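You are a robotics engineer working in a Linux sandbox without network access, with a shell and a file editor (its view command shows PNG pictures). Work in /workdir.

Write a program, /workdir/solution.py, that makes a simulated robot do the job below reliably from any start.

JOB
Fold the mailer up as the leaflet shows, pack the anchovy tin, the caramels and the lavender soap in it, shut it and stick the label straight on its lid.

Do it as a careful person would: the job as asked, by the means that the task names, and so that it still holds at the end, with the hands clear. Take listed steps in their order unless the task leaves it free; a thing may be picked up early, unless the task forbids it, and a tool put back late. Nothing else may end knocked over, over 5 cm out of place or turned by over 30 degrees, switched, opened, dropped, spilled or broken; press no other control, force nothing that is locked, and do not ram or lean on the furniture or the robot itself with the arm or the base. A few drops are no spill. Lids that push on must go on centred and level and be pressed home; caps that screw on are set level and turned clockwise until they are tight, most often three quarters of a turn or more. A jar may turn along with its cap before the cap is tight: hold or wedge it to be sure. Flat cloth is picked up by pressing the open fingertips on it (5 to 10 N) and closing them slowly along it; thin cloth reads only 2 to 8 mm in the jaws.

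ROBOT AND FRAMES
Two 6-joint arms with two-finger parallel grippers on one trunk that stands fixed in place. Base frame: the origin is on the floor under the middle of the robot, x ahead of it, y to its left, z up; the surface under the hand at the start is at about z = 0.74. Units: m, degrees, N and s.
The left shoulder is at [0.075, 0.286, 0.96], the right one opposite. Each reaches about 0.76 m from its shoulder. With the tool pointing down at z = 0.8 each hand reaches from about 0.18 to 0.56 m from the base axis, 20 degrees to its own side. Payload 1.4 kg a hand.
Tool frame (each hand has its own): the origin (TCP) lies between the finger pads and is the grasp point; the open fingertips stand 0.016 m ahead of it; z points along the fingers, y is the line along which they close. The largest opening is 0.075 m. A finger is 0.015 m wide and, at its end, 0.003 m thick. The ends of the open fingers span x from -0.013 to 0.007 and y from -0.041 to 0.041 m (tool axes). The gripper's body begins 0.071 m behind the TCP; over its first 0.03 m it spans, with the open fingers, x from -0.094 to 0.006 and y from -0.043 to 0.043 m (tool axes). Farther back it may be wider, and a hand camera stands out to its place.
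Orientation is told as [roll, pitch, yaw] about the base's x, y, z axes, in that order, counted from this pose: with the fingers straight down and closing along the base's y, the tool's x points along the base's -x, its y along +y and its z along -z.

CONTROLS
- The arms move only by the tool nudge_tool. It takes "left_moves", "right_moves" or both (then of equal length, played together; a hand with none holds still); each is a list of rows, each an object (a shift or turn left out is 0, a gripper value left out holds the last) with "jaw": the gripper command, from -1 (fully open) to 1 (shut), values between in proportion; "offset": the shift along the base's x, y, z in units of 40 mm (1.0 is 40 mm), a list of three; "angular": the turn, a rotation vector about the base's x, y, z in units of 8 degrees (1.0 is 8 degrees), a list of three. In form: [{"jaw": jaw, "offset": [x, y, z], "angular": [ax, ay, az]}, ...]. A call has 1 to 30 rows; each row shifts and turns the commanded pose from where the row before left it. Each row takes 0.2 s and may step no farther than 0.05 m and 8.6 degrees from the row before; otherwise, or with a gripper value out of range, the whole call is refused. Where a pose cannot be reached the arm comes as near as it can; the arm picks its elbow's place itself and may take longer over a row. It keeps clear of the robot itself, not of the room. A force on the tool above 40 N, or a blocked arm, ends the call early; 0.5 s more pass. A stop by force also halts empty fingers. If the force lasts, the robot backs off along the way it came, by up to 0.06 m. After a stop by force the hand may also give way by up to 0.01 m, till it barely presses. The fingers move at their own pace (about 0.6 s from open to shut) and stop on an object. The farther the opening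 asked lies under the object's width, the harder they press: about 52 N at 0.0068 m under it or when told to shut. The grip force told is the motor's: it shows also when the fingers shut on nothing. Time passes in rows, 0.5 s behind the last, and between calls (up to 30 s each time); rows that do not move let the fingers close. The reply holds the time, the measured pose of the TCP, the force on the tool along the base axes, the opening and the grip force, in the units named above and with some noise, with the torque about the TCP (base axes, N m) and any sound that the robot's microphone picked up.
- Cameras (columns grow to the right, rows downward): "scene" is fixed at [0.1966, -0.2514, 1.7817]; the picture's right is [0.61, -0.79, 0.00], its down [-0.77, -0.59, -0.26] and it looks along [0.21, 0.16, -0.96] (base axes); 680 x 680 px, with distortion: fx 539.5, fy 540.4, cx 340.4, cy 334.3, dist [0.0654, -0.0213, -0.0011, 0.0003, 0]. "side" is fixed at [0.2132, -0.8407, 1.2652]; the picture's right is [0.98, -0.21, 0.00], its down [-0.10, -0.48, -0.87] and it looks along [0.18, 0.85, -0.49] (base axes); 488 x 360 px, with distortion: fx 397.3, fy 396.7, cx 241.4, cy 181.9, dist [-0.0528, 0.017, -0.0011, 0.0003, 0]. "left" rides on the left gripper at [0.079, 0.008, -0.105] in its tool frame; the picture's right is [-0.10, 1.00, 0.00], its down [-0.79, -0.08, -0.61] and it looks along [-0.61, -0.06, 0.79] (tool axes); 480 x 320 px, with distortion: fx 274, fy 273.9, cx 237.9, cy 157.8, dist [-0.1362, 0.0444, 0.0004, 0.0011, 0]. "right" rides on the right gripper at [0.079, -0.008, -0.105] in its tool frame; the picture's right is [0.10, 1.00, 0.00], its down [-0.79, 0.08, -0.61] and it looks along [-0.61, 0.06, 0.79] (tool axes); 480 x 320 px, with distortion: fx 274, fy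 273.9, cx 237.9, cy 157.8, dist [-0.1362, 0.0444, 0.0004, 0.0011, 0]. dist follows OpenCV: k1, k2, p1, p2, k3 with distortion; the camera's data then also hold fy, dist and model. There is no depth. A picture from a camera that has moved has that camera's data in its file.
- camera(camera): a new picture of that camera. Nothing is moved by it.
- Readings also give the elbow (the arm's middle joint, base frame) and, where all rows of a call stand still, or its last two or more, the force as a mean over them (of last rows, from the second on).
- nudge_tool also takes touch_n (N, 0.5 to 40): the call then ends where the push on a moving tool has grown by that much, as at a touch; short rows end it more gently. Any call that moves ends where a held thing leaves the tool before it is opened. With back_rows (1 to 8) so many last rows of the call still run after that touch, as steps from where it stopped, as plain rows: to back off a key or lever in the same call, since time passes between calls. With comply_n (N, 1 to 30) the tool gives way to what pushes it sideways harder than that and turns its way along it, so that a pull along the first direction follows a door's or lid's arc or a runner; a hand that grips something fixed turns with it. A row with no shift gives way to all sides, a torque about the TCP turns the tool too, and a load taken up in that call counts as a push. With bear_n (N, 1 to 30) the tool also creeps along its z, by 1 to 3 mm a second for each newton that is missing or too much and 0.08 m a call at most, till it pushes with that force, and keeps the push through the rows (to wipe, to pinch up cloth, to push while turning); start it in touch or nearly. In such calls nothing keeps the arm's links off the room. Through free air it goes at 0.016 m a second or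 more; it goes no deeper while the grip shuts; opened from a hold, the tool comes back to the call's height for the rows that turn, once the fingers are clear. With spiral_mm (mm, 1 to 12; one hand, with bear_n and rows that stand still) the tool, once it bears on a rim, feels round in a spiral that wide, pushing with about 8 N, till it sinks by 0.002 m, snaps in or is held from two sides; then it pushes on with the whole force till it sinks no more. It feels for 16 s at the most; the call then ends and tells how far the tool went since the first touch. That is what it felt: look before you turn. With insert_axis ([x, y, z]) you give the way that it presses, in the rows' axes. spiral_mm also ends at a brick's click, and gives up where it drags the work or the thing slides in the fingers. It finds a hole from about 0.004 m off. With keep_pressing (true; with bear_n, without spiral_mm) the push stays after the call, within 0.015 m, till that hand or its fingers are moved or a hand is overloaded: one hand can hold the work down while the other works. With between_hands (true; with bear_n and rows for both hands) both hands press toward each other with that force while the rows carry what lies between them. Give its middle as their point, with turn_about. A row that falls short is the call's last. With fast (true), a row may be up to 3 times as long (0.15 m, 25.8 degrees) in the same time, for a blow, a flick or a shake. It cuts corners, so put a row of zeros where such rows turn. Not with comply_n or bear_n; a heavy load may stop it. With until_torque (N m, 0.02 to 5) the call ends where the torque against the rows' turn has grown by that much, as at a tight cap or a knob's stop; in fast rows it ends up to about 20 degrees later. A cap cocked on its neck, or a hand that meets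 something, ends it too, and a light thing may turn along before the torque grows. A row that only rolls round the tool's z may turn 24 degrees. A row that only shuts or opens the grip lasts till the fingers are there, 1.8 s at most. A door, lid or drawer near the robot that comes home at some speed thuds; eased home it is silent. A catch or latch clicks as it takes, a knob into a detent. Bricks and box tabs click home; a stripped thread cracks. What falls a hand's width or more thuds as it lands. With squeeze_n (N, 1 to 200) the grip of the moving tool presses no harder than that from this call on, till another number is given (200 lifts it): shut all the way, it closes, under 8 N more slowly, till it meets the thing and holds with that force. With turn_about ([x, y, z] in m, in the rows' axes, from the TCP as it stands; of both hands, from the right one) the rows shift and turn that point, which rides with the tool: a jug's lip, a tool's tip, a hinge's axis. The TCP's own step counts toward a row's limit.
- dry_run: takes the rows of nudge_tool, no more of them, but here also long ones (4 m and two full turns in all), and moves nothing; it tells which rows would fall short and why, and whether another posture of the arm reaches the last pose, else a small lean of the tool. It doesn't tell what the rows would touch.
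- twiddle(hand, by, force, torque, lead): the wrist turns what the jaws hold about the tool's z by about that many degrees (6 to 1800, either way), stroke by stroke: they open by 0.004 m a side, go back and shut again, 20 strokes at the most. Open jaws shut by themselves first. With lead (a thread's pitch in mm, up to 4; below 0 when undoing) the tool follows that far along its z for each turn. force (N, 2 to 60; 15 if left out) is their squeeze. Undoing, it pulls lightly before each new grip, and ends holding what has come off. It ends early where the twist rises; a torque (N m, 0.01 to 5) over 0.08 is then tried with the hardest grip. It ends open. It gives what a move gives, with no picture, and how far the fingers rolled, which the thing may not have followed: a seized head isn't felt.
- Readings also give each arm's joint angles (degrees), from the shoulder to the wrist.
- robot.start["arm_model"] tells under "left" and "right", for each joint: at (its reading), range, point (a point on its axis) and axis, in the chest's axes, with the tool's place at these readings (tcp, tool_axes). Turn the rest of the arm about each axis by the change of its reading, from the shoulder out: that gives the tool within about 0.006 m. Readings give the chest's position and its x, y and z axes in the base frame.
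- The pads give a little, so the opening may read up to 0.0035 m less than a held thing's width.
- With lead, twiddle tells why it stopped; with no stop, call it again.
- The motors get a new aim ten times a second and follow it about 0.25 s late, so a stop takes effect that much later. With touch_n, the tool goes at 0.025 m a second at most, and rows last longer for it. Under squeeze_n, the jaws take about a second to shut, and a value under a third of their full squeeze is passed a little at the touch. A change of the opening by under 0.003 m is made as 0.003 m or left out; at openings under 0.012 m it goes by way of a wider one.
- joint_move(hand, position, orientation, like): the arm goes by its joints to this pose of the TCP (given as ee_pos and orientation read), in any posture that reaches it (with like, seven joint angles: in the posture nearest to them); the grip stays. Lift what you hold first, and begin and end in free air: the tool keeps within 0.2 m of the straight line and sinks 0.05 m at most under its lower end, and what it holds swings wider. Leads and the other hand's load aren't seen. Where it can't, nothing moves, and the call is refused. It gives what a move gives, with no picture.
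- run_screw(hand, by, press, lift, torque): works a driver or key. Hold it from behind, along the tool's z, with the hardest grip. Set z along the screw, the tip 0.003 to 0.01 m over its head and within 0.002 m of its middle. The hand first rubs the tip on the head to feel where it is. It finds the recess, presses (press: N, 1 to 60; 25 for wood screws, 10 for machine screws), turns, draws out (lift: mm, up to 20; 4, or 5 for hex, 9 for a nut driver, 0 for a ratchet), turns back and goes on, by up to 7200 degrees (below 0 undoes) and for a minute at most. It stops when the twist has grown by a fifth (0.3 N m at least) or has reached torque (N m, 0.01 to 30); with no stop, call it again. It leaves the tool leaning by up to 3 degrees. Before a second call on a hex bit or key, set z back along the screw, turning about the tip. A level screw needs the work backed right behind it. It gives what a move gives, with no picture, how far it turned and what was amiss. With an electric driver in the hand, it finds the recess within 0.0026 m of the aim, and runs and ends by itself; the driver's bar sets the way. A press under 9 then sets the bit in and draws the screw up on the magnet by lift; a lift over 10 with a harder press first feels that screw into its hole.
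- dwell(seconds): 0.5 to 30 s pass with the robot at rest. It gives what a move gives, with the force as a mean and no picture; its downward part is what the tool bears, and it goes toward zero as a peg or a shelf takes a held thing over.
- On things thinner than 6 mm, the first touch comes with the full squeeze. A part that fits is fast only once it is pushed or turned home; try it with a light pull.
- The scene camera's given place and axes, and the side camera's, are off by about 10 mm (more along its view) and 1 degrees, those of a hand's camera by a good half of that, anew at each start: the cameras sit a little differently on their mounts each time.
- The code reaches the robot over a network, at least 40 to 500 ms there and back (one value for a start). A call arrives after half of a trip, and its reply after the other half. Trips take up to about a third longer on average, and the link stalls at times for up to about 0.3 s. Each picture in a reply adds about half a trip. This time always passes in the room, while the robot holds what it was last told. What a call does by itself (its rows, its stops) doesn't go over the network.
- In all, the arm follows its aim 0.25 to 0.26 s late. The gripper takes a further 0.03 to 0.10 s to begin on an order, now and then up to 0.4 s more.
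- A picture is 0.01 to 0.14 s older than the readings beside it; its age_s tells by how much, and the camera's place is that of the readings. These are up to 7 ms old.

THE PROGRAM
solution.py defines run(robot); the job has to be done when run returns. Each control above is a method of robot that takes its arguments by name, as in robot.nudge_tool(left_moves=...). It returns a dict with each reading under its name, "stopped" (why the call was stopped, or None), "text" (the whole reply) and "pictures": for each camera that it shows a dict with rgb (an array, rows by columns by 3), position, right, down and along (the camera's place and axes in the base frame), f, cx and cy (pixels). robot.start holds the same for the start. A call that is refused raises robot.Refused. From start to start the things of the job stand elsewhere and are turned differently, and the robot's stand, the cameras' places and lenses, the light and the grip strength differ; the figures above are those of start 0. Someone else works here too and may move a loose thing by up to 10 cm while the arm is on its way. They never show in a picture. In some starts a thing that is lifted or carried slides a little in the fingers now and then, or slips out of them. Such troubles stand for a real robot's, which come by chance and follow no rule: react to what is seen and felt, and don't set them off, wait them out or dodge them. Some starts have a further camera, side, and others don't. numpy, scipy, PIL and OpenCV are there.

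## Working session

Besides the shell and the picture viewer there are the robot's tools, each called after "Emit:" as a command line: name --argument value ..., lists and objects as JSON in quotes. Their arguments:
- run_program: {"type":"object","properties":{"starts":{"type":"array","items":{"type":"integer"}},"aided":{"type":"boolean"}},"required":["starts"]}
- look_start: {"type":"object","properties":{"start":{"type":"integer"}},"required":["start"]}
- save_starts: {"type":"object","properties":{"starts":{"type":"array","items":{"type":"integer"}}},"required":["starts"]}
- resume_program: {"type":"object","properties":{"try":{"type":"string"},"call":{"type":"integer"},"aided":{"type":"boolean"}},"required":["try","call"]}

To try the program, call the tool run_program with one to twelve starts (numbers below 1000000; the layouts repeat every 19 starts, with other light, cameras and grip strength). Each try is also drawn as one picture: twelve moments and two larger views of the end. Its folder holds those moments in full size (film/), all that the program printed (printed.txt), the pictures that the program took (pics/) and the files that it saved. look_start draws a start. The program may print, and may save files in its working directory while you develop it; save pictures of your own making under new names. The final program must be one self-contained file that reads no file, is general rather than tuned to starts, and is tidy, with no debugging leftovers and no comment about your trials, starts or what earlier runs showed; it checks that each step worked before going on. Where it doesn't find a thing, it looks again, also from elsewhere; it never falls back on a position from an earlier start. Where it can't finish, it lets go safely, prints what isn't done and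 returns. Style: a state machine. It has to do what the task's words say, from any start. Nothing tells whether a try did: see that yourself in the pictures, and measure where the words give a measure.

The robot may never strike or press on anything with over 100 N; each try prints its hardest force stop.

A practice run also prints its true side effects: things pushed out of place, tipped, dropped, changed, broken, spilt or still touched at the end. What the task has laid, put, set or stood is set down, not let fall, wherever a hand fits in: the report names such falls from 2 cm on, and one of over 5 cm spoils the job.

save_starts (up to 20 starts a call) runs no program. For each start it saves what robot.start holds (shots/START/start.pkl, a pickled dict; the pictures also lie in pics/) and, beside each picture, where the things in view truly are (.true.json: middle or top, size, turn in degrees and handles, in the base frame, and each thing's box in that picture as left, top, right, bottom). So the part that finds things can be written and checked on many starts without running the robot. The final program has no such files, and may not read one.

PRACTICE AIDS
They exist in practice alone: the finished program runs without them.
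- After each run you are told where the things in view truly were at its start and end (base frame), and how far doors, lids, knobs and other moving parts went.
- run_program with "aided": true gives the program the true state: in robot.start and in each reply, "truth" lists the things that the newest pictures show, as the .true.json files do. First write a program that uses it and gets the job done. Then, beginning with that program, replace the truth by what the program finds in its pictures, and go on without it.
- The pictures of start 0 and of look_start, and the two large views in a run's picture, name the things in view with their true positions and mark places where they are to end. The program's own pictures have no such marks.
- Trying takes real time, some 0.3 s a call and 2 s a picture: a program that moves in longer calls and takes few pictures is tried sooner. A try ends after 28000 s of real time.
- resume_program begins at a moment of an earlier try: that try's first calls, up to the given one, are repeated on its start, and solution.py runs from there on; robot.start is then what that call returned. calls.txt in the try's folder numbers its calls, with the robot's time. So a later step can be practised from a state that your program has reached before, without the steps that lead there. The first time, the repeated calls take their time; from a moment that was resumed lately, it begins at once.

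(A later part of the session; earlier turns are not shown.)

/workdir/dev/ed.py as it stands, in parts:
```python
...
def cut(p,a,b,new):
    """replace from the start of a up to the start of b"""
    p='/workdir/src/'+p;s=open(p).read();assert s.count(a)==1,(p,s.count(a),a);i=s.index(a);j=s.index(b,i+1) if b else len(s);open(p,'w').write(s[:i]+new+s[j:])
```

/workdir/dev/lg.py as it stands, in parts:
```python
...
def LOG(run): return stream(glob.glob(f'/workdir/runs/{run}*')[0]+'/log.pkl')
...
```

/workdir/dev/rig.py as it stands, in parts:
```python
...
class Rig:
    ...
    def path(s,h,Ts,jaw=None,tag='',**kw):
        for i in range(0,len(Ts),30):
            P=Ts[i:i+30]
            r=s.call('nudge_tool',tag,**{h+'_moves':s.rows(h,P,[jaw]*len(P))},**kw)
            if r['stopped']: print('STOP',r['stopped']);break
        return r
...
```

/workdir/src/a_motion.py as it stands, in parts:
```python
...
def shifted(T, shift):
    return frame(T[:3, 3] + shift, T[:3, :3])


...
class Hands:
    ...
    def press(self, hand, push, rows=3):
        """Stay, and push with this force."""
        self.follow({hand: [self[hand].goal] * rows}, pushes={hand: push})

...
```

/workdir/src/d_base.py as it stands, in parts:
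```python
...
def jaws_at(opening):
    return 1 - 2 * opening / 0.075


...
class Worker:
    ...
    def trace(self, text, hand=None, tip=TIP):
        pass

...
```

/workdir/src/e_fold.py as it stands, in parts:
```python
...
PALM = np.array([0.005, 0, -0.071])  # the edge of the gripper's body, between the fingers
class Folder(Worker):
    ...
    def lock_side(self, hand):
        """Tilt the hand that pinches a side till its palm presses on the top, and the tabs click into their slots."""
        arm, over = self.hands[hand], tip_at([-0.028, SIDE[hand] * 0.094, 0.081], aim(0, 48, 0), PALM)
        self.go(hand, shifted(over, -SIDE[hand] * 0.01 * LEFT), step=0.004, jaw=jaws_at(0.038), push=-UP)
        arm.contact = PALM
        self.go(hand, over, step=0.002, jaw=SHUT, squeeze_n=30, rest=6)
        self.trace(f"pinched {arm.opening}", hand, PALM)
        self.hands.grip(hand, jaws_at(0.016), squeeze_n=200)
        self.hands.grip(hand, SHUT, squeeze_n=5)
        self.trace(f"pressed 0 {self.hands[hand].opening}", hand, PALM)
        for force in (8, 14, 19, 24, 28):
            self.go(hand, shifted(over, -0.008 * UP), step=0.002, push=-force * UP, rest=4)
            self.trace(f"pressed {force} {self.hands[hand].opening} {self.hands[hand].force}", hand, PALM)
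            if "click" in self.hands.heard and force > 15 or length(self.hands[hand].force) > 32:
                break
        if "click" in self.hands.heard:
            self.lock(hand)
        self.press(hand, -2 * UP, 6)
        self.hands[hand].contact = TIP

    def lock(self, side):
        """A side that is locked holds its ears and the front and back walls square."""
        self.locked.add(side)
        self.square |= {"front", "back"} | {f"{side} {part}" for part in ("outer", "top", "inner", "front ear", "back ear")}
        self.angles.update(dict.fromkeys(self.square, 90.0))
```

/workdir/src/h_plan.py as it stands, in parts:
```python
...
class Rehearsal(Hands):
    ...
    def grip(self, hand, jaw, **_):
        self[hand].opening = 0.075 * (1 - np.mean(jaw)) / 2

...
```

```bash
cd /workdir; cat dev/rl.sh; cat dev/lg.py; ls runs/084_start5 runs/084_start5/film; cat runs/084_start5/trace.txt | cut -c1-260 | tail -40
```

```text
#!/bin/bash
cd /workdir; r=$(ls runs | tail -1); echo $r $(date +%H:%M); grep -E "drawn|pressed|pinched|rolled|SEE mailer|!!|Error" runs/$r/trace.txt | cut -c1-130
python dev/lg.py $r $1 $2 ${3:-right} ${4:-RT,RI,RO,F,B} 2>&1 | cut -c1-125
import pickle,sys,glob,numpy as np
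sys.path.insert(0,'/workdir/dev')
from rig2 import *
def LOG(run): return stream(glob.glob(f'/workdir/runs/{run}*')[0]+'/log.pkl')
def tr(l,names): 
    T={NAMES[t['name']]:t['now'] for t in l['r'].get('truth',[]) if t['name'] in NAMES}
    return ' '.join(f"{AB[c]}={T[c]:.0f}" for c in T if AB[c] in names)
if __name__=='__main__':
    L=LOG(sys.argv[1]);a,b=map(int,sys.argv[2:4]);h=sys.argv[4];names=sys.argv[5].split(',')
    for l in L:
        r=l['r']
        if a<=l['n']<=b and l['name']!='camera':
            m=[t for t in r.get('truth',[]) if t['name']=='mailer']
            print(l['n'],l['name'][:5],np.array(r[h+'_ee_pos'])*1e3,'op %.1f g%.0f'%(r[h+'_opening']*1e3,r[h+'_grip_force']),'F',np.array(r[h+'_ft_force']).round(),tr(l,names),m and (np.array(m[0]['centre'])*1e3).round(),[x[:90] for x in r['text'].split('\n') if x.startswith(('heard','stopped')) or 'short' in x] or '')
runs/084_start5:
calls.txt
ctx_600.pkl
film
film.png
log.pkl
looks.pkl
pics
printed.txt
solution.py
trace.txt

runs/084_start5/film:
00_896s.png
01_896s.png
02_902s.png
03_902s.png
04_924s.png
05_924s.png
06_976s.png
07_976s.png
08_982s.png
09_982s.png
10_983s.png
11_983s.png
  [549] rooms [22. 22.]
  [549] == roll the right side in ('right', 8)
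  [550] room l 12
  [554] locate mailer 333 0.95
  [554] SEE mailer  384 -1 y0.9 err -7 6 0.9 F=82(81) B=76(75) LFE=85(84) LBE=84(84) LW=4(5) RFE=84 RBE=84 RO=37 RT=15 RI=16(28) 0.3s
  [557] drawn l [-38.  101.1  58.5] miss [ 9.  -0.1  0.5] felt [ 1.9 -1.3 -9.6]
  [562] drawn l [  1.3 102.5  56. ] miss [-0.3 -1.5  2. ] felt [  0.8  -0.9 -17.7]
  [563] room r 16
  [566] locate mailer 201 0.86
  [566] SEE mailer  382 -0 y0.9 err -8 6 0.9 F=88(87) B=92(92) LW=4(-6) RT=14(1) RI=15(28) 0.2s
  [569] rolled [150, 76, 189, 37] 0.0548 r [  -7.7 -166.3   58.8] miss [-0.3 -3.2 -2.3] felt [-0.4 -0.7  0.7]
  [570] rolled [122, 85, 161, 46] 0.0548 r [  -7.2 -139.    67.8] miss [-0.8 -2.5 -2.3] felt [-0.2  0.4 -0.1]
  [571] rolled [92, 85, 131, 46] 0.0548 r [  -8.  -110.7   67.1] miss [ 0.  -0.8 -1.6] felt [ 0.5  3.2 -3.3]
  [572] rolled [86, 79, 122, 48] 0.0492 r [  -8.3 -102.5   66.5] miss [ 0.3 -1.5 -3. ] felt [ 0.3  3.7 -4.7]
  [573] rolled [79, 70, 116, 46] 0.0428 r [ -7.1 -89.1  63.5] miss [-0.9 -8.4 -5.5] felt [-0.3  2.4 -4.8]
  [574] rolled [73, 58, 112, 42] 0.0424 r [ -8.8 -83.6  52.2] miss [ 0.8 -8.9 -2.2] felt [-1.1 -0.3 -1.7]
  [575] rolled [71, 45, 108, 37] 0.0366 r [ -8.7 -82.8  39.1] miss [ 2.7 -6.7  1.9] felt [-0.5 -0.9 -2.1]
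  [576] rolled [73, 32, 103, 32] 0.0298 r [ -4.4 -84.8  26.4] miss [ 8.4 -3.2  5.6] felt [ 0.8 -1.  -1.9]
  [578] pinched 0.01 r [-32.8 -95.9  77.5] miss [4.8 1.9 3.5] felt [ 0.6 -0.3  0. ]
  [580] pressed 0 0.0126 r [-31.2 -95.3  78.6] miss [3.2 1.3 2.4] felt [-0.5 -0.6  0.9]
  [581] pressed 8 0.0092 [-5.4 -1.7 16.9] r [-31.3 -97.1  75.6] miss [ 3.3  3.1 -2.6] felt [  2.4   1.  -11.5]
  [582] pressed 14 0.0092 [-5.3 -2.  22.5] r [-31.8 -97.5  75.1] miss [ 3.8  3.5 -2.1] felt [  2.5   1.1 -17.8]
  [583] pressed 19 0.0092 [-4.1 -1.8 26.6] r [-32.1 -98.2  73.5] miss [ 4.1  4.2 -0.5] felt [  2.    1.1 -21.9]
  [584] pressed 24 0.0092 [-4.8 -0.7 30.2] r [ -35.2 -100.5   69.7] miss [7.2 6.5 3.3] felt [  1.7   1.1 -26. ]
  [585] pressed 28 0.0092 [-5.7 -2.3 34.2] r [ -36.  -101.3   68.7] miss [8.  7.3 4.3] felt [  2.1   1.3 -30.7]
  [592] room l 80
  [595] room r 81
  [600] locate mailer 548 0.91
  [600] SEE mailer  389 -2 y3.8 err -7 7 0.8 F=86(85) B=85 LW=1(-1) RO=52(52) RT=32(37) RI=73(77) 0.3s
  [600] scan right outer 52 52 0
  [600] scan right top 32 44 6
  [600] scan right inner 73 72 5
  [600] scan front 86 84 -1
  [600] scan back 85 88 -13
  [600] locate mailer 553 0.92
  [600] SEE mailer  389 -2 y3.7 err -7 7 0.7 L=-2 LBE=81 RT=44(37) RI=71(77) 0.3s
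--- snapshot at call 600
END arranging 600 147s 13:29 BW=85? FW=85 LBE=80? LFE=84 RBE=83? RFE=83 RIW=77 ROW=52 RWT=37 | 396 -9 741 y3 t0
cpu 4s mem 132MB
```

```bash
cd /workdir; python dev/lg.py 084_start5 566 590 right RT,RI,RO,F,B 2>&1 | cut -c1-150; echo; python dev/lg.py 075_start5 640 668 right RT,RI,RO,F,B 2>&1 | cut -c1-150; python - <<'E'
import sys; sys.path.insert(0,'/workdir/dev')
from lg import *
L=LOG('084_start5')
for l in L:
    if l['n']==583:
        for t in l['r']['truth']: print(t)
E
```

```text
567 nudge [ 378.2 -241.4  811.2] op 74.8 g0 F [ 6. -2. -3.] RI=28 RT=1 B=92 F=87 [390.  -6. 742.] 
568 nudge [ 378.5 -206.6  790.9] op 74.8 g0 F [ 1. -2.  2.] RI=28 RT=1 RO=40 B=92 [390.  -6. 742.] 
569 nudge [ 379.  -182.   803.6] op 54.8 g0 F [ 4. -2. -2.] RI=28 RT=1 RO=53 [390.  -6. 742.] 
570 nudge [ 379.9 -155.1  812. ] op 54.8 g0 F [ 6. -2. -3.] RT=2 RI=29 RO=72 [390.  -6. 742.] 
571 nudge [ 379.3 -127.2  810.3] op 54.8 g0 F [-1. -5.  5.] RT=7 RI=40 RO=87 [390.  -6. 741.] 
572 nudge [ 379.1 -118.7  811. ] op 49.2 g0 F [-2. -5. -0.] RT=10 RI=47 RO=90 [390.  -6. 741.] 
573 nudge [ 380.  -104.9  809. ] op 42.8 g0 F [ 0. -4.  0.] RT=23 RI=64 RO=90 [390.  -6. 741.] 
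574 nudge [377.3 -97.9 798.9] op 42.4 g0 F [-3. -4.  2.] RT=23 RI=90 RO=90 [390.  -6. 741.] 
575 nudge [376.8 -95.7 787.2] op 36.6 g0 F [-4. -3.  4.] RI=114 RT=22 RO=90 F=85 [390.  -6. 741.] 
576 nudge [380.2 -95.7 775.4] op 29.8 g0 F [-5. -4.  2.] RI=133 RO=90 RT=20 F=85 [390.  -6. 741.] 
577 nudge [410.6 -93.  765.8] op 38.0 g1 F [-1.  0.  6.] RI=132 RO=90 RT=17 B=92 [394.  -8. 741.] 
578 nudge [ 416.8 -107.2  766.2] op 10.0 g22 F [ 0.  2. -2.] RO=90 RI=125 RT=52 [395.  -9. 742.] 
579 nudge [ 418.4 -104.8  767.6] op 16.0 g1 F [ 2.  3. -3.] RI=123 RO=90 RT=48 [396.  -9. 742.] 
580 nudge [ 418.8 -106.   767.6] op 12.6 g8 F [0. 2. 1.] RO=90 RI=124 RT=50 [396.  -9. 742.] 
581 nudge [ 418.2 -108.6  764. ] op 9.2 g8 F [-5. -2. 17.] RO=90 RI=120 RT=59 [396.  -9. 741.] 
582 nudge [ 417.7 -109.1  763.5] op 9.2 g8 F [-5. -2. 22.] RO=90 RI=119 RT=61 [396.  -9. 741.] 
583 nudge [ 417.2 -110.   761.6] op 9.2 g8 F [-4. -2. 27.] RO=90 RI=118 RT=62 [396.  -9. 741.] 
584 nudge [ 413.5 -112.8  757.3] op 9.2 g8 F [-5. -1. 30.] RO=90 RI=116 RT=64 [396.  -9. 741.] 
585 nudge [ 412.6 -113.9  756.3] op 9.2 g8 F [-6. -2. 34.] RO=90 RI=112 RT=67 [396.  -9. 741.] 
586 nudge [ 419.5 -108.5  763.9] op 9.4 g9 F [-5. -2. 14.] RO=90 RI=112 RT=68 [396.  -9. 741.] 
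587 nudge [ 421.7 -104.   765.1] op 30.4 g0 F [-4.  0.  8.] RO=89 RI=102 RT=61 B=91 [396.  -9. 741.] 
588 nudge [ 378.4 -160.1  808.4] op 40.4 g0 F [ 0.  1. -4.] RT=46 RO=86 RI=89 [396.  -9. 742.] 
589 nudge [ 376.8 -159.6  808.7] op 40.4 g0 F [ 2.  1. -4.] RT=37 RI=77 RO=52 [396.  -9. 742.] 
590 nudge [ 377.  -159.7  808.9] op 40.4 g0 F [ 1.  2. -4.] RT=37 RI=77 RO=52 [396.  -9. 741.] 

640 nudge [404.4 -34.3 808.1] op 55.0 g0 F [ 0. -2. -4.] RT=4 RI=29 RO=72 [412. 116. 741.] 
641 nudge [405.7  -3.3 813.1] op 55.0 g0 F [-3. -4.  4.] RT=5 RI=31 RO=90 [412. 116. 741.] 
642 nudge [405.7   3.4 808.3] op 52.0 g0 F [-4. -6.  5.] RT=12 RI=44 RO=90 [412. 116. 741.] 
643 nudge [405.6   8.2 802.9] op 49.2 g0 F [-5. -6.  6.] RT=24 RO=90 RI=56 [412. 116. 741.] 
644 nudge [406.4  18.6 794. ] op 39.2 g1 F [-5. -4.  5.] RT=51 RO=90 RI=63 [412. 116. 741.] 
645 nudge [406.2  25.2 790.4] op 36.4 g1 F [-4. -5.  4.] RT=67 RI=65 RO=90 [412. 116. 741.] 
646 nudge [405.6  25.7 781.8] op 34.6 g0 F [-5. -5.  3.] RI=67 RO=88 RT=80 [412. 116. 741.] 
647 nudge [405.5  23.1 779.4] op 26.0 g1 F [-5. -6.  4.] RI=75 RO=88 RT=83 [412. 116. 741.] 
648 nudge [406.8  16.4 781.3] op 8.4 g52 F [-0. -0. -3.] RI=107 RO=90 RT=73 [413. 117. 742.] 
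649 nudge [403.5  12.8 780.7] op 18.4 g0 F [-1. -1. -4.] RO=90 RI=106 RT=73 [413. 117. 741.] 
650 nudge [403.5  12.8 780.9] op 18.4 g0 F [-1. -0. -3.] RO=90 RI=106 RT=73 [413. 117. 741.] 
651 nudge [404.4  15.6 782.8] op 9.2 g8 F [-2. -1. -0.] RI=107 RO=90 RT=73 [413. 116. 742.] 
652 nudge [403.9  14.8 781.9] op 9.2 g8 F [1. 2. 1.] RI=107 RO=90 RT=73 [413. 116. 742.] 
653 nudge [403.   14.2 779.6] op 9.2 g10 F [ 0.  1. 14.] RI=104 RO=90 RT=76 [413. 116. 741.] 
654 nudge [402.1  13.5 771.1] op 9.6 g11 F [-0.  1. 17.] RI=100 RO=90 RT=81 [413. 116. 741.] ['heard: click, click']
655 nudge [403.7  15.9 771.6] op 9.2 g9 F [-1. -0.  4.] RO=90 RI=100 RT=81 [413. 116. 741.] 
656 nudge [404.3  15.  771.5] op 18.4 g0 F [0. 1. 2.] RO=90 RI=99 RT=80 [413. 116. 741.] 
657 nudge [404.2  14.8 771.3] op 35.2 g0 F [1. 2. 1.] RO=90 RI=99 RT=80 [413. 116. 741.] 
658 nudge [395.1  21.3 837. ] op 35.2 g0 F [ 1. -1. -3.] RT=80 RI=99 RO=90 [413. 116. 741.] 
659 nudge [390.8  16.6 844.6] op 35.2 g0 F [ 0. -1. -3.] RT=80 RI=99 RO=90 [413. 116. 741.] 
660 joint [390.4  16.1 847. ] op 35.2 g0 F [ 0. -1. -4.] RT=80 RI=99 RO=90 [413. 116. 741.] 
661 nudge [411.4  29.6 826.3] op 0.0 g38 F [ 2. -1.  3.] RT=80 RI=99 RO=90 [413. 116. 741.] 
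664 nudge [414.4  25.8 827.3] op 0.0 g38 F [0. 0. 2.] RT=80 RI=99 RO=90 [413. 116. 741.] 
665 nudge [411.9  25.5 815.3] op 0.0 g38 F [-1. -0.  5.] RT=80 RI=99 RO=90 [413. 116. 741.] 
666 nudge [408.   21.4 803.3] op 0.0 g37 F [-2. -1. 26.] RT=94 RI=87 RO=90 [413. 116. 741.] 
667 nudge [411.9  26.3 813.4] op 0.0 g38 F [ 2. -1.  6.] RT=93 RI=87 RO=90 [413. 116. 741.] 
668 nudge [413.7  25.3 840.3] op 0.0 g38 F [-1.  1. -3.] RT=92 RI=87 RO=90 [413. 116. 741.] 
{'name': 'mailer', 'centre': [0.396, -0.009, 0.741], 'size': [0.196, 0.118, 0.003], 'yaw': -87.0, 'tilt': 0, 'foot_top_z': [0.74, 0.743]}
{'name': 'anchovy tin', 'centre': [0.344, 0.448, 0.749], 'size': [0.092, 0.048, 0.018], 'yaw': -74.0, 'tilt': 0, 'foot_top_z': [0.74, 0.758]}
{'name': 'mailer inside', 'top': [0.4, -0.009, 0.743], 'size': [0.152, 0.091], 'yaw': -87.0}
{'name': 'caramels', 'centre': [0.613, 0.199, 0.749], 'size': [0.085, 0.042, 0.018], 'yaw': 107.0, 'tilt': 0, 'foot_top_z': [0.74, 0.758]}
{'name': 'lavender soap', 'centre': [0.326, -0.37, 0.749], 'size': [0.062, 0.04, 0.018], 'yaw': 77.0, 'tilt': 0, 'foot_top_z': [0.74, 0.758]}
{'name': 'label', 'centre': [0.448, -0.416, 0.815], 'size': [0.091, 0.092, 0.0], 'yaw': -95.0, 'tilt': 0, 'foot_top_z': [0.814, 0.816]}
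{'name': 'mailer right outer wall', 'centre': [0.401, -0.107, 0.773], 'moves': 'turns', 'axis': [-1.0, -0.05, 0.0], 'pivot': [0.401, -0.107, 0.741], 'now': 90.3, 'shut_open': [90.0, 0.0]}
{'name': 'mailer right inner wall', 'centre': [0.401, -0.101, 0.777], 'handles': [[0.401, -0.101, 0.753]], 'moves': 'turns', 'axis': [-1.0, -0.05, 0.0], 'pivot': [0.401, -0.101, 0.808], 'now': 117.7, 'shut_open': [90.0, 0.0]}
{'name': 'mailer right back ear', 'centre': [0.433, -0.102, 0.771], 'handles': [[0.412, -0.103, 0.767]], 'moves': 'turns', 'axis': [0.02, 0.0, -1.0], 'pivot': [0.459, -0.101, 0.774], 'now': 89.9, 'shut_open': [90.0, 0.0]}
{'name': 'mailer right wall top', 'centre': [0.401, -0.104, 0.806], 'moves': 'turns', 'axis': [-1.0, -0.05, 0.0], 'pivot': [0.401, -0.107, 0.805], 'now': 62.0, 'shut_open': [90.0, 0.0]}
{'name': 'mailer right front ear', 'centre': [0.366, -0.106, 0.774], 'handles': [[0.386, -0.104, 0.772]], 'moves': 'turns', 'axis': [-0.08, 0.0, 1.0], 'pivot': [0.339, -0.107, 0.774], 'now': 89.9, 'shut_open': [90.0, 0.0]}
{'name': 'mailer left back ear', 'centre': [0.423, 0.093, 0.771], 'handles': [[0.403, 0.096, 0.767]], 'moves': 'turns', 'axis': [-0.02, 0.0, 1.0], 'pivot': [0.449, 0.089, 0.774], 'now': 78.9, 'shut_open': [90.0, 0.0]}
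{'name': 'mailer left front ear', 'centre': [0.355, 0.087, 0.774], 'handles': [[0.376, 0.09, 0.772]], 'moves': 'turns', 'axis': [0.08, 0.0, -1.0], 'pivot': [0.329, 0.083, 0.774], 'now': 83.8, 'shut_open': [90.0, 0.0]}
{'name': 'mailer left lid wing', 'centre': [0.452, 0.104, 0.862], 'handles': [[0.454, 0.127, 0.875]], 'moves': 'turns', 'axis': [0.03, 0.0, 1.0], 'pivot': [0.451, 0.081, 0.86], 'now': -6.2, 'shut_open': [90.0, 0.0]}
{'name': 'mailer left outer wall', 'centre': [0.389, 0.121, 0.742], 'moves': 'turns', 'axis': [1.0, 0.05, 0.0], 'pivot': [0.391, 0.089, 0.741], 'now': 0.0, 'shut_open': [90.0, 0.0]}
{'name': 'mailer left wall top', 'centre': [0.387, 0.156, 0.742], 'moves': 'turns', 'axis': [1.0, 0.05, 0.0], 'pivot': [0.388, 0.152, 0.742], 'now': 0.4, 'shut_open': [90.0, 0.0]}
```

View /workdir/runs/084_start5/film.png

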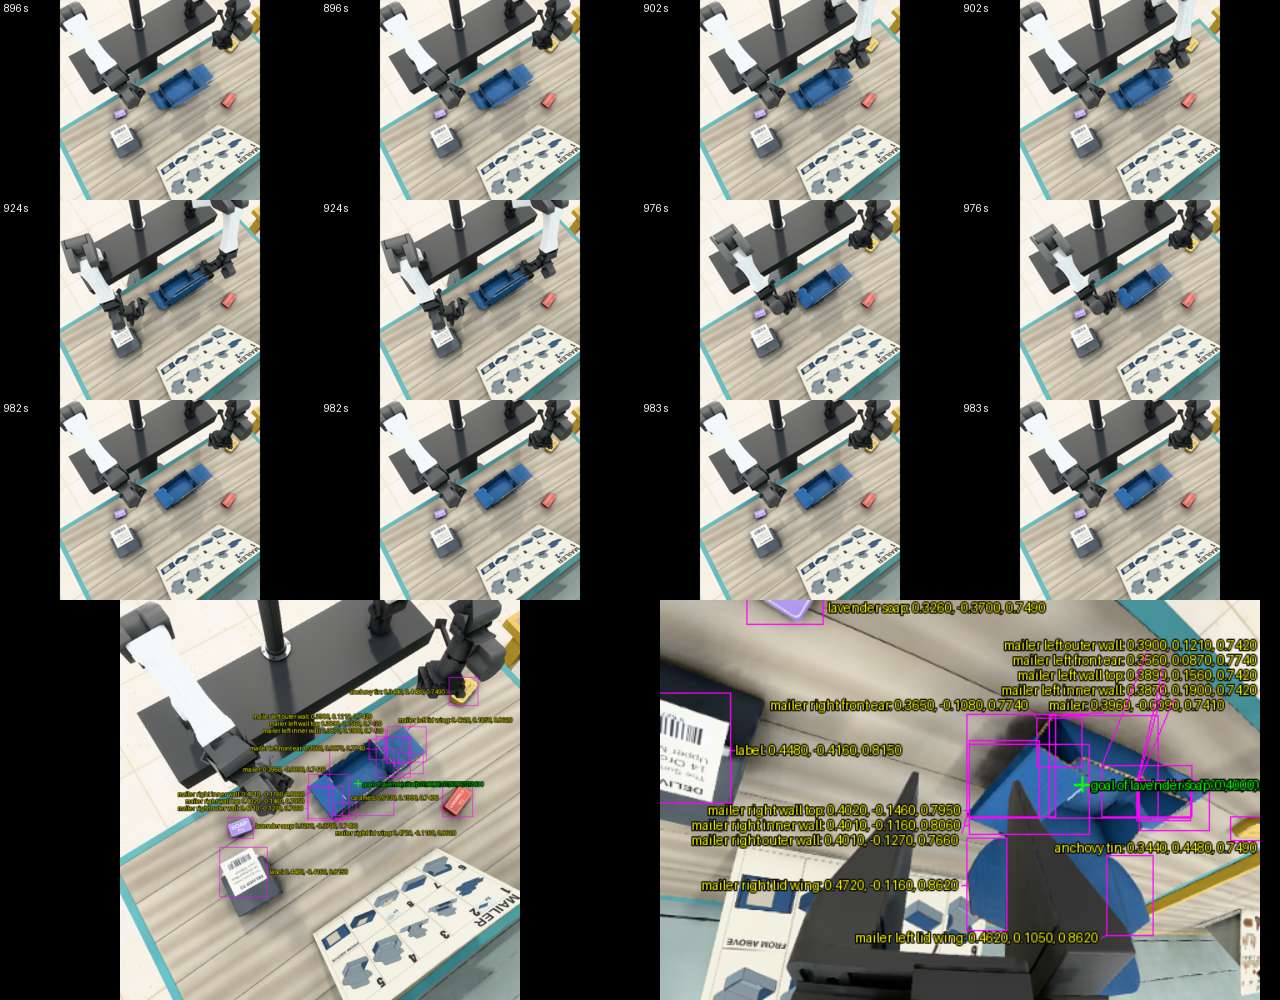

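```bash
cd /workdir; cat dev/ed.py; python - <<'E'
import sys; sys.path.insert(0,'/workdir/dev')
from ed import *
cut('e_fold.py','''        self.hands.grip(hand, jaws_at(0.016), squeeze_n=200)
        self.hands.grip(hand, SHUT, squeeze_n=5)''','''        if "click" in self.hands.heard:
            self.lock(hand)''','''        inward = -SIDE[hand] * LEFT
        self.go(hand, shifted(over, -0.005 * UP), step=0.002, push=-6 * UP + inward, rest=2, jaw=jaws_at(0.014), squeeze_n=200)
        self.trace(f"pressed 0 {self.hands[hand].opening}", hand, PALM)
        for force, opening in ((10, 0.014), (14, 0.018), (18, 0.018), (22, 0.022), (25, 0.022)):
            self.go(hand, shifted(over, -0.008 * UP), step=0.002, push=force * (0.15 * inward - UP), rest=4, jaw=jaws_at(opening))
            self.trace(f"pressed {force} {self.hands[hand].opening} {self.hands[hand].force}", hand, PALM)
        self.press(hand, 10 * (0.15 * inward - UP), 5)
        self.hands.grip(hand, jaws_at(0.011))
        self.trace(f"pinched {arm.opening}", hand, PALM)
        self.press(hand, 20 * (0.1 * inward - UP), 5)
        self.hands.grip(hand, SHUT, squeeze_n=15)
        self.trace(f"pinched {arm.opening}", hand, PALM)
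''')
E
grep -n "def lock_side" -A32 src/e_fold.py
```

```text
def sub(p,a,b):
    p='/workdir/src/'+p;s=open(p).read();assert s.count(a)==1,(p,s.count(a),a);open(p,'w').write(s.replace(a,b))
def cut(p,a,b,new):
    """replace from the start of a up to the start of b"""
    p='/workdir/src/'+p;s=open(p).read();assert s.count(a)==1,(p,s.count(a),a);i=s.index(a);j=s.index(b,i+1) if b else len(s);open(p,'w').write(s[:i]+new+s[j:])
382:    def lock_side(self, hand):
383-        """Tilt the hand that pinches a side till its palm presses on the top, and the tabs click into their slots."""
384-        arm, over = self.hands[hand], tip_at([-0.028, SIDE[hand] * 0.094, 0.081], aim(0, 48, 0), PALM)
385-        self.go(hand, shifted(over, -SIDE[hand] * 0.01 * LEFT), step=0.004, jaw=jaws_at(0.038), push=-UP)
386-        arm.contact = PALM
387-        self.go(hand, over, step=0.002, jaw=SHUT, squeeze_n=30, rest=6)
388-        self.trace(f"pinched {arm.opening}", hand, PALM)
389-        inward = -SIDE[hand] * LEFT
390-        self.go(hand, shifted(over, -0.005 * UP), step=0.002, push=-6 * UP + inward, rest=2, jaw=jaws_at(0.014), squeeze_n=200)
391-        self.trace(f"pressed 0 {self.hands[hand].opening}", hand, PALM)
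392-        for force, opening in ((10, 0.014), (14, 0.018), (18, 0.018), (22, 0.022), (25, 0.022)):
393-            self.go(hand, shifted(over, -0.008 * UP), step=0.002, push=force * (0.15 * inward - UP), rest=4, jaw=jaws_at(opening))
394-            self.trace(f"pressed {force} {self.hands[hand].opening} {self.hands[hand].force}", hand, PALM)
395-        self.press(hand, 10 * (0.15 * inward - UP), 5)
396-        self.hands.grip(hand, jaws_at(0.011))
397-        self.trace(f"pinched {arm.opening}", hand, PALM)
398-        self.press(hand, 20 * (0.1 * inward - UP), 5)
399-        self.hands.grip(hand, SHUT, squeeze_n=15)
400-        self.trace(f"pinched {arm.opening}", hand, PALM)
401-        if "click" in self.hands.heard:
402-            self.lock(hand)
403-        self.press(hand, -2 * UP, 6)
404-        self.hands[hand].contact = TIP
405-
406-    def lock(self, side):
407-        """A side that is locked holds its ears and the front and back walls square."""
408-        self.locked.add(side)
409-        self.square |= {"front", "back"} | {f"{side} {part}" for part in ("outer", "top", "inner", "front ear", "back ear")}
410-        self.angles.update(dict.fromkeys(self.square, 90.0))
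```

Emit:
resume_program --try "077_start5" --call 549 --aided true

```text
start 5: the program ran to its end; ended at 988 s after 55 calls; force stops 0; side effects: none; picture: runs/085_start5/film.png
truly, at the start (base frame, m): mailer middle [0.387, -0.059, 0.741], turned -102.0 degrees; anchovy tin middle [0.393, 0.273, 0.749], turned -74.0 degrees; mailer inside top [0.391, -0.06, 0.743], turned -102.0 degrees; caramels middle [0.613, 0.199, 0.749], turned 107.0 degrees; lavender soap middle [0.326, -0.37, 0.749], turned 77.0 degrees; label middle [0.448, -0.416, 0.815], turned -95.0 degrees; mailer left front ear middle [0.326, 0.078, 0.741], turned to -0.0 degrees (shut 90.0, open 0.0); mailer front wall middle [0.299, -0.04, 0.741], turned to 0.0 degrees (shut 90.0, open 0.0); mailer left outer wall middle [0.415, 0.068, 0.741], turned to -0.0 degrees (shut 90.0, open 0.0); mailer right front ear middle [0.274, -0.159, 0.741], turned to -0.0 degrees (shut 90.0, open 0.0); mailer left wall top middle [0.422, 0.102, 0.741], turned to 0.0 degrees (shut 90.0, open 0.0); mailer right outer wall middle [0.359, -0.186, 0.741], turned to -0.0 degrees (shut 90.0, open 0.0); mailer right wall top middle [0.352, -0.22, 0.741], turned to 0.0 degrees (shut 90.0, open 0.0); mailer left inner wall middle [0.429, 0.135, 0.741], turned to 0.0 degrees (shut 90.0, open 0.0); mailer right inner wall middle [0.345, -0.254, 0.741], turned to 0.0 degrees (shut 90.0, open 0.0); mailer right back ear middle [0.448, -0.197, 0.741], turned to 0.0 degrees (shut 90.0, open 0.0)
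truly, at the end (base frame, m): mailer middle [0.396, -0.008, 0.741], turned -88.0 degrees; anchovy tin middle [0.344, 0.448, 0.749], turned -74.0 degrees; mailer inside top [0.4, -0.007, 0.743], turned -88.0 degrees; caramels middle [0.613, 0.199, 0.749], turned 107.0 degrees; lavender soap middle [0.326, -0.37, 0.749], turned 77.0 degrees; label middle [0.448, -0.416, 0.815], turned -95.0 degrees; mailer right wall top middle [0.4, -0.145, 0.795], turned to 38.8 degrees (shut 90.0, open 0.0); mailer left inner wall middle [0.389, 0.191, 0.742], turned to 0.2 degrees (shut 90.0, open 0.0); mailer right inner wall middle [0.399, -0.115, 0.806], turned to 74.9 degrees (shut 90.0, open 0.0); mailer left wall top middle [0.39, 0.157, 0.742], turned to 0.4 degrees (shut 90.0, open 0.0); mailer left lid wing middle [0.463, 0.105, 0.862], turned to -1.2 degrees (shut 90.0, open 0.0); mailer right front ear middle [0.364, -0.107, 0.774], turned to 83.3 degrees (shut 90.0, open 0.0); mailer left front ear middle [0.357, 0.089, 0.774], turned to 83.8 degrees (shut 90.0, open 0.0); mailer right outer wall middle [0.4, -0.125, 0.766], turned to 51.7 degrees (shut 90.0, open 0.0); mailer right lid wing middle [0.471, -0.115, 0.862], turned to -1.5 degrees (shut 90.0, open 0.0); mailer left outer wall middle [0.391, 0.122, 0.742], turned to 0.1 degrees (shut 90.0, open 0.0)
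truly, parts that move: mailer left front ear turns from 90 (shut) to 0 (open) degrees: -0 at the start, -0 to 91.8 on the way, 83.8 at the end; mailer front wall turns from 90 (shut) to 0 (open) degrees: 0 at the start, 0 to 92.3 on the way, 85 at the end; mailer left outer wall turns from 90 (shut) to 0 (open) degrees: -0 at the start, -0 to 0.1 on the way, 0.1 at the end; mailer right front ear turns from 90 (shut) to 0 (open) degrees: -0 at the start, -0 to 90.1 on the way, 83.3 at the end; mailer left wall top turns from 90 (shut) to 0 (open) degrees: 0 at the start, 0 to 0.4 on the way, 0.4 at the end; mailer right outer wall turns from 90 (shut) to 0 (open) degrees: -0 at the start, -0 to 90.5 on the way, 51.7 at the end; mailer right wall top turns from 90 (shut) to 0 (open) degrees: 0 at the start, 0 to 71.4 on the way, 38.8 at the end; mailer left inner wall turns from 90 (shut) to 0 (open) degrees: 0 at the start, 0 to 0.2 on the way, 0.2 at the end
```

```bash
cd /workdir; dev/rl.sh 576 595 | grep -v rolled
```

```text
085_start5 13:37
  [554] SEE mailer  384 -1 y0.9 err -7 6 0.9 F=82(81) B=76(75) LFE=85(84) LBE=84(84) LW=4(5) RFE=84 RBE=84 RO=37 RT=15 RI=16(28) 0
  [557] drawn l [-37.4 100.2  58.4] miss [8.4 0.8 0.6] felt [ 1.9 -0.8 -9.5]
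  [562] drawn l [  1.5 102.6  56.1] miss [-0.5 -1.6  1.9] felt [  1.   -1.2 -18.1]
  [566] SEE mailer  382 0 y0.8 err -8 6 0.8 F=88(87) B=92(92) LW=4(-6) RT=14(1) RI=15(28) 0.2s
  [578] pinched 0.01 r [-32.2 -95.8  77.7] miss [4.2 1.8 3.3] felt [ 0.5 -0.2  0.5]
  [579] pressed 0 0.0142 r [-30.9 -94.8  76.5] miss [ 2.9  0.8 -0.5] felt [ 1.1  0.9 -7.5]
  [580] pressed 10 0.014 [-5.3 -1.3 20.8] r [-31.3 -94.8  75.9] miss [ 3.3  0.8 -2.9] felt [  2.5   1.9 -13.5]
  [581] pressed 14 0.0184 [-5.9 -1.1 21.5] r [-31.6 -93.7  75.4] miss [ 3.6 -0.3 -2.4] felt [  2.6   2.1 -18.2]
  [582] pressed 18 0.0184 [-6.2 -1.5 26.8] r [-32.  -93.7  74.8] miss [ 4.  -0.3 -1.8] felt [  2.9   2.8 -23.1]
  [583] pressed 22 0.0216 [-4.6 -1.5 26.4] r [-32.4 -93.   72.3] miss [ 4.4 -1.   0.7] felt [  2.7   3.1 -27.5]
  [584] pressed 25 0.0216 [-5.3 -0.9 28.6] r [-33.6 -93.5  70.1] miss [ 5.6 -0.5  2.9] felt [  2.6   3.4 -30. ]
  [587] pinched 0.0088 r [-30.2 -95.7  74.7] miss [ 2.2  1.7 -1.7] felt [  2.2   2.3 -15.5]
  [589] pinched 0.009 r [-31.1 -96.8  73.2] miss [ 3.1  2.8 -0.2] felt [  1.9   2.8 -24.9]
  [604] SEE mailer  388 -1 y3.1 err -8 7 1.1 F=85(85) B=86 L=-2 LW=1(-1) RO=51(52) RT=33(39) RI=74(75) 0.3s
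  [604] SEE mailer  388 -1 y3.1 err -8 7 1.1 LBE=82 RT=31(39) RI=85(75) 0.3s
576 nudge [379.3 -95.9 776.6] op 28.0 g0 F [-4. -3.  3.] RI=130 RO=90 RT=24 F=85 [389.  -6. 741.] 
577 nudge [411.  -92.6 765.9] op 38.4 g1 F [-0.  0.  4.] RI=128 RO=90 RT=20 B=92 [393.  -8. 742.] 
578 nudge [ 417.  -107.1  766.4] op 10.0 g25 F [ 1.  3. -2.] RO=90 RI=126 RT=52 [395.  -9. 742.] 
579 nudge [ 418.5 -105.7  764.9] op 14.2 g2 F [-2. -0. 13.] RO=90 RI=123 RT=50 [395.  -9. 741.] 
580 nudge [ 418.1 -105.6  764.4] op 14.0 g2 F [-5. -1. 21.] RO=90 RI=122 RT=52 [395.  -9. 741.] 
581 nudge [ 418.  -104.3  764.1] op 18.4 g1 F [-6. -1. 22.] RI=113 RO=90 RT=57 B=91 [395.  -9. 741.] 
582 nudge [ 417.7 -104.5  763.6] op 18.4 g1 F [-6. -2. 27.] RI=110 RO=90 RT=60 B=91 [395.  -9. 741.] 
583 nudge [ 417.5 -104.1  761.3] op 21.6 g1 F [-5. -2. 26.] RI=98 RO=89 RT=68 B=91 [395.  -9. 741.] 
584 nudge [ 415.9 -104.8  758.7] op 21.6 g1 F [-5. -1. 29.] RI=97 RO=89 RT=70 B=91 [396.  -9. 741.] 
585 nudge [ 419.3 -102.7  763.6] op 21.6 g0 F [-6.  0. 17.] RI=96 RO=89 RT=71 B=91 [396.  -9. 741.] 
586 nudge [ 420.6 -107.1  764.9] op 8.8 g46 F [-1.  0.  3.] RO=90 RI=111 RT=69 [396.  -8. 741.] ['stopped in row 2 (right han
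587 nudge [ 419.9 -107.4  764. ] op 8.8 g46 F [-5. -3. 17.] RO=90 RI=111 RT=69 [396.  -8. 741.] 
588 nudge [ 418.8 -108.7  762.5] op 8.8 g45 F [-5. -3. 27.] RO=90 RI=111 RT=69 [396.  -8. 741.] 
589 nudge [ 418.7 -108.7  762.3] op 9.0 g17 F [-6. -3. 27.] RO=90 RI=111 RT=69 [396.  -8. 741.] 
590 nudge [ 420.7 -107.5  764.3] op 9.0 g17 F [-6. -1. 12.] RO=90 RI=111 RT=69 [396.  -8. 741.] 
591 nudge [ 422.3 -102.8  765.2] op 30.0 g0 F [-4.  0.  8.] RI=98 RO=89 RT=64 B=91 [397.  -8. 741.] 
592 nudge [ 377.7 -159.2  808. ] op 40.0 g0 F [ 1.  2. -4.] RT=48 RO=85 RI=86 [396.  -8. 742.] 
593 nudge [ 376.7 -158.8  808.3] op 40.0 g0 F [ 1.  2. -4.] RT=39 RI=75 RO=52 [396.  -8. 742.] 
594 nudge [ 376.7 -158.9  808.4] op 40.0 g0 F [ 2.  1. -3.] RT=39 RI=75 RO=52 [396.  -8. 741.] 
595 nudge [ 376.8 -159.   808.5] op 40.0 g0 F [ 1.  2. -4.] RT=39 RI=75 RO=52 [396.  -8. 741.] 
```

```bash
cd /workdir; for s in 5 2; do grep -n -A22 "== roll the right" runs/075_start$s/trace.txt | head -24 | cut -c1-150; done; ls runs | grep -E "^07[3-6]" | tr '\n' ' '; ls runs/075_start5; cat dev/clk2.py | head -40
```

```text
073_start5 074_start5 075_start0 075_start2 075_start5 076_start0 076_start1 076_start2 076_start3 076_start4 076_start5 076_start8 076_start9 calls.txt
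ctx_205.pkl
ctx_243.pkl
ctx_288.pkl
ctx_330.pkl
ctx_372.pkl
ctx_414.pkl
ctx_456.pkl
ctx_499.pkl
ctx_574.pkl
ctx_58.pkl
ctx_625.pkl
ctx_679.pkl
ctx_761.pkl
ctx_845.pkl
ctx_897.pkl
film
film.png
log.pkl
looks.pkl
pics
printed.txt
solution.py
"""Every stretch in which a side is rolled in (T+I>170): best T, front/back wall angle then, force"""
import glob,pickle,sys,numpy as np
sys.path.insert(0,'/workdir/dev')
from devrun import stream
for f in sorted(glob.glob('/workdir/runs/*/log.pkl')):
    if int(f.split('/')[-2][:3])<45: continue
    try: L=stream(f)
    except Exception as e: continue
    yaw=0;W={}
    cur={h:[] for h in('left','right')};done=set()
    def flush(h):
        c=cur[h];cur[h]=[]
        if len(c)<3: return
        b=max(c,key=lambda r:r[1]);fz=max(r[2] for r in c)
        print(f.split('/')[-2],c[0][0],h[0],'T0=%.0f Tmax=%.0f'%(c[0][1],b[1]),'Fz %.0f'%fz,'F=%s B=%s'%tuple('%.0f%s'%(v[0],'' if abs(v[1]-b[0])<4 else '?') if v else '-' for v in b[3]),'ears',b[4],'CLICK' if h in done else '')
    for l in L:
        if not isinstance(l,dict) or 'r' not in l: continue
        tr={t['name']:t for t in l['r'].get('truth',[])}
        if 'mailer' in tr: yaw=np.radians(tr['mailer']['yaw']+90)
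        for n,t in tr.items():
            w=n.split()
            if n in('mailer front wall','mailer back wall'): W[w[1]]=(t['now'],l['n'])
            elif w[-1]=='ear':
                W[n]=t['now']
                if f'mailer {w[2]} wall' not in tr and abs(t['axis'][2])>0.3:
                    a=np.array(t['axis'])*np.sign(t['axis'][2]);W[w[2]]=(np.degrees(np.arctan2(a[2],(a[0]*np.cos(yaw)+a[1]*np.sin(yaw))*(1 if w[2]=='back' else -1))),l['n'])
        for h in cur:
            if h in done: continue
            T,I=[tr.get(f'mailer {h} {n}',{}).get('now') for n in('wall top','inner wall')]
            if T is None or I is None: continue
            if T+I>172:
                cur[h].append((l['n'],T,l['r'].get(h+'_ft_force',[0,0,0])[2],(W.get('front'),W.get('back')),[round(W.get(f'mailer {h} {e} ear',0)) for e in('front','back')]))
                if 'click' in l['r']['text']: done.add(h);flush(h)
            elif T+I<140: flush(h)
    for h in cur: flush(h)grep: runs/075_start5/trace.txt: No such file or directory
grep: runs/075_start2/trace.txt: No such file or directory
```

```bash
cd /workdir; cat > dev/tipd.py <<'E'
"""tipd.py RUN a b hand: fingertips against the inner wall, by the readings (y outward, z up; mm)"""
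import sys; sys.path.insert(0,'/workdir/dev')
from lg import *
from scipy.spatial.transform import Rotation as Ro
L=LOG(sys.argv[1]);a,b=map(int,sys.argv[2:4]);h=sys.argv[4];s=1 if h=='left' else -1
off=np.array([float(x) for x in sys.argv[5].split(',')]) if len(sys.argv)>5 else np.zeros(3)
now={}
for l in L:
    if not isinstance(l,dict) or 'r' not in l: continue
    r=l['r'];now.update({t['name']:t for t in r.get('truth',[])})
    if a<=l['n']<=b and l['name']!='camera':
        m=now['mailer'];yaw=np.radians(m['yaw']+90);c=np.array(m['centre']);c[2]=.74
        B=Ro.from_rotvec([0,0,yaw]).as_matrix()
        R=Ro.from_euler('xyz',r[h+'_orientation'],degrees=True).as_matrix()@np.diag([-1,1,-1.])
        o=r[h+'_opening'];tips=[((np.array(r[h+'_ee_pos'])+R@[.004,k*o/2,.016]-c)@B*[1,s,1])*1e3+off for k in(-s,s)]
        O,T,I=[now[f'mailer {h} {n}']['now'] for n in('outer wall','wall top','inner wall')]
        u=lambda a:np.array([np.cos(np.radians(a)),np.sin(np.radians(a))])
        H=np.array([98.3,1.4])+63*u(O)+6.9*u(O+T);v=tips[0][1:]-H
        z=R[:,2]@B
        print(l['n'],'lead',tips[0].round(),'trail',tips[1].round(),'d %.1f n %.1f'%(v@u(O+T+I),v@u(O+T+I-90)),'roll %.0f'%np.degrees(np.arctan2(-s*z[1],-z[2])),'O T I %.0f %.0f %.0f'%(O,T,I),'F',np.array(r[h+'_ft_force']).round(),'g%.1f'%r[h+'_grip_force'])
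E
python dev/tipd.py 075_start5 639 648 right; echo; python dev/tipd.py 084_start5 569 577 right; python dev/clk2.py 2>/dev/null | grep -E "^07[5-7]"
```

```text
639 lead [ -3. 147.  68.] trail [ -5. 186.  29.] d 11.6 n 4.6 roll 44 O T I 52 4 28 F [-2. -2. -4.] g0.0
640 lead [ -4. 119.  76.] trail [ -6. 158.  37.] d 7.7 n 1.8 roll 44 O T I 72 4 29 F [ 0. -2. -4.] g0.0
641 lead [-2. 88. 81.] trail [ -5. 127.  42.] d 13.3 n -1.6 roll 44 O T I 90 5 31 F [-3. -4.  4.] g0.0
642 lead [-2. 83. 75.] trail [ -5. 120.  38.] d 13.4 n -4.5 roll 44 O T I 90 12 44 F [-4. -6.  5.] g0.1
643 lead [-3. 79. 67.] trail [ -5. 115.  34.] d 15.5 n -6.2 roll 41 O T I 90 24 56 F [-5. -6.  6.] g0.2
644 lead [-2. 72. 52.] trail [ -4. 104.  29.] d 25.5 n -6.8 roll 34 O T I 90 51 63 F [-5. -4.  5.] g1.3
645 lead [-2. 69. 39.] trail [ -3. 104.  30.] d 35.2 n -5.3 roll 14 O T I 90 67 65 F [-4. -5.  4.] g0.8
646 lead [-3. 72. 27.] trail [ -4. 106.  24.] d 44.6 n -4.6 roll 4 O T I 88 80 67 F [-5. -5.  3.] g0.3
647 lead [-3. 80. 23.] trail [ -4. 106.  23.] d 44.0 n -4.5 roll -0 O T I 88 83 75 F [-5. -6.  4.] g1.1
648 lead [-3. 97. 25.] trail [ -3. 105.  25.] d 41.4 n -5.0 roll -2 O T I 90 73 107 F [-0. -0. -3.] g52.0

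569 lead [ -7. 145.  72.] trail [-10. 183.  33.] d 14.9 n 3.2 roll 44 O T I 53 1 28 F [ 4. -2. -2.] g0.1
570 lead [ -6. 118.  80.] trail [ -9. 157.  41.] d 12.2 n 1.3 roll 44 O T I 72 2 29 F [ 6. -2. -3.] g0.0
571 lead [-7. 90. 78.] trail [-10. 129.  39.] d 12.5 n -3.0 roll 44 O T I 87 7 40 F [-1. -5.  5.] g0.0
572 lead [-7. 84. 75.] trail [-10. 120.  42.] d 12.9 n -3.8 roll 40 O T I 90 10 47 F [-2. -5. -0.] g0.1
573 lead [-7. 72. 67.] trail [ -8. 108.  43.] d 22.9 n -4.4 roll 34 O T I 90 23 64 F [ 0. -4.  0.] g0.1
574 lead [-9. 66. 52.] trail [-11. 105.  36.] d 34.0 n -5.5 roll 22 O T I 90 23 90 F [-3. -4.  2.] g0.5
575 lead [-9. 69. 35.] trail [-11. 104.  28.] d 44.2 n -5.1 roll 11 O T I 90 22 114 F [-4. -3.  4.] g0.5
576 lead [-5. 75. 19.] trail [ -5. 105.  20.] d 55.2 n -4.9 roll -2 O T I 90 20 133 F [-5. -4.  2.] g0.2
577 lead [23. 67. 11.] trail [ 21. 105.  12.] d 66.3 n -6.9 roll -4 O T I 90 17 132 F [-1.  0.  6.] g1.2
075_start2 732 r T0=69 Tmax=69 Fz 28 F=91 B=87 ears [90, 90] 
075_start5 648 r T0=73 Tmax=81 Fz 17 F=89 B=87 ears [90, 90] CLICK
076_start0 700 r T0=69 Tmax=72 Fz 26 F=91 B=85 ears [90, 90] 
076_start0 803 l T0=71 Tmax=80 Fz 30 F=87 B=87 ears [90, 90] 
076_start2 732 r T0=63 Tmax=63 Fz 30 F=91 B=82 ears [90, 90] 
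076_start2 789 r T0=57 Tmax=61 Fz 28 F=91 B=84 ears [90, 90] 
076_start2 848 r T0=57 Tmax=60 Fz 26 F=91 B=86 ears [90, 90] 
076_start5 585 r T0=62 Tmax=62 Fz 28 F=91 B=84 ears [90, 90] 
076_start5 642 r T0=57 Tmax=61 Fz 29 F=91 B=85 ears [90, 90] 
076_start5 698 r T0=57 Tmax=61 Fz 30 F=91 B=85 ears [90, 90] 
076_start9 659 r T0=73 Tmax=80 Fz 28 F=91 B=88 ears [90, 90] CLICK
076_start9 768 l T0=72 Tmax=80 Fz 29 F=91 B=88 ears [90, 90] CLICK
077_start11 691 r T0=58 Tmax=81 Fz 20 F=87 B=87 ears [90, 90] CLICK
077_start11 886 l T0=72 Tmax=72 Fz 8 F=88 B=88 ears [90, 85] 
077_start13 859 r T0=60 Tmax=64 Fz 24 F=86 B=82 ears [90, 90] 
077_start13 903 r T0=53 Tmax=80 Fz 17 F=87 B=87 ears [90, 90] CLICK
077_start13 1100 l T0=66 Tmax=69 Fz 13 F=88 B=89 ears [90, 84] 
077_start2 776 r T0=67 Tmax=71 Fz 18 F=87 B=83 ears [90, 90] 
077_start2 824 r T0=64 Tmax=64 Fz 8 F=91 B=84 ears [90, 90] 
077_start5 577 r T0=56 Tmax=64 Fz 22 F=88 B=82 ears [90, 90] 
077_start6 668 r T0=56 Tmax=63 Fz 23 F=86 B=82 ears [90, 90] 
077_start6 719 r T0=58 Tmax=70 Fz 21 F=85 B=86 ears [90, 90] 
077_start7 674 r T0=50 Tmax=65 Fz 20 F=86 B=87 ears [90, 90] 
077_start7 723 r T0=59 Tmax=68 Fz 13 F=86 B=83 ears [90, 90] 
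077_start8 837 r T0=74 Tmax=82 Fz 17 F=87 B=87 ears [90, 90] CLICK
077_start9 595 r T0=67 Tmax=80 Fz 19 F=87 B=84 ears [90, 90] CLICK
```

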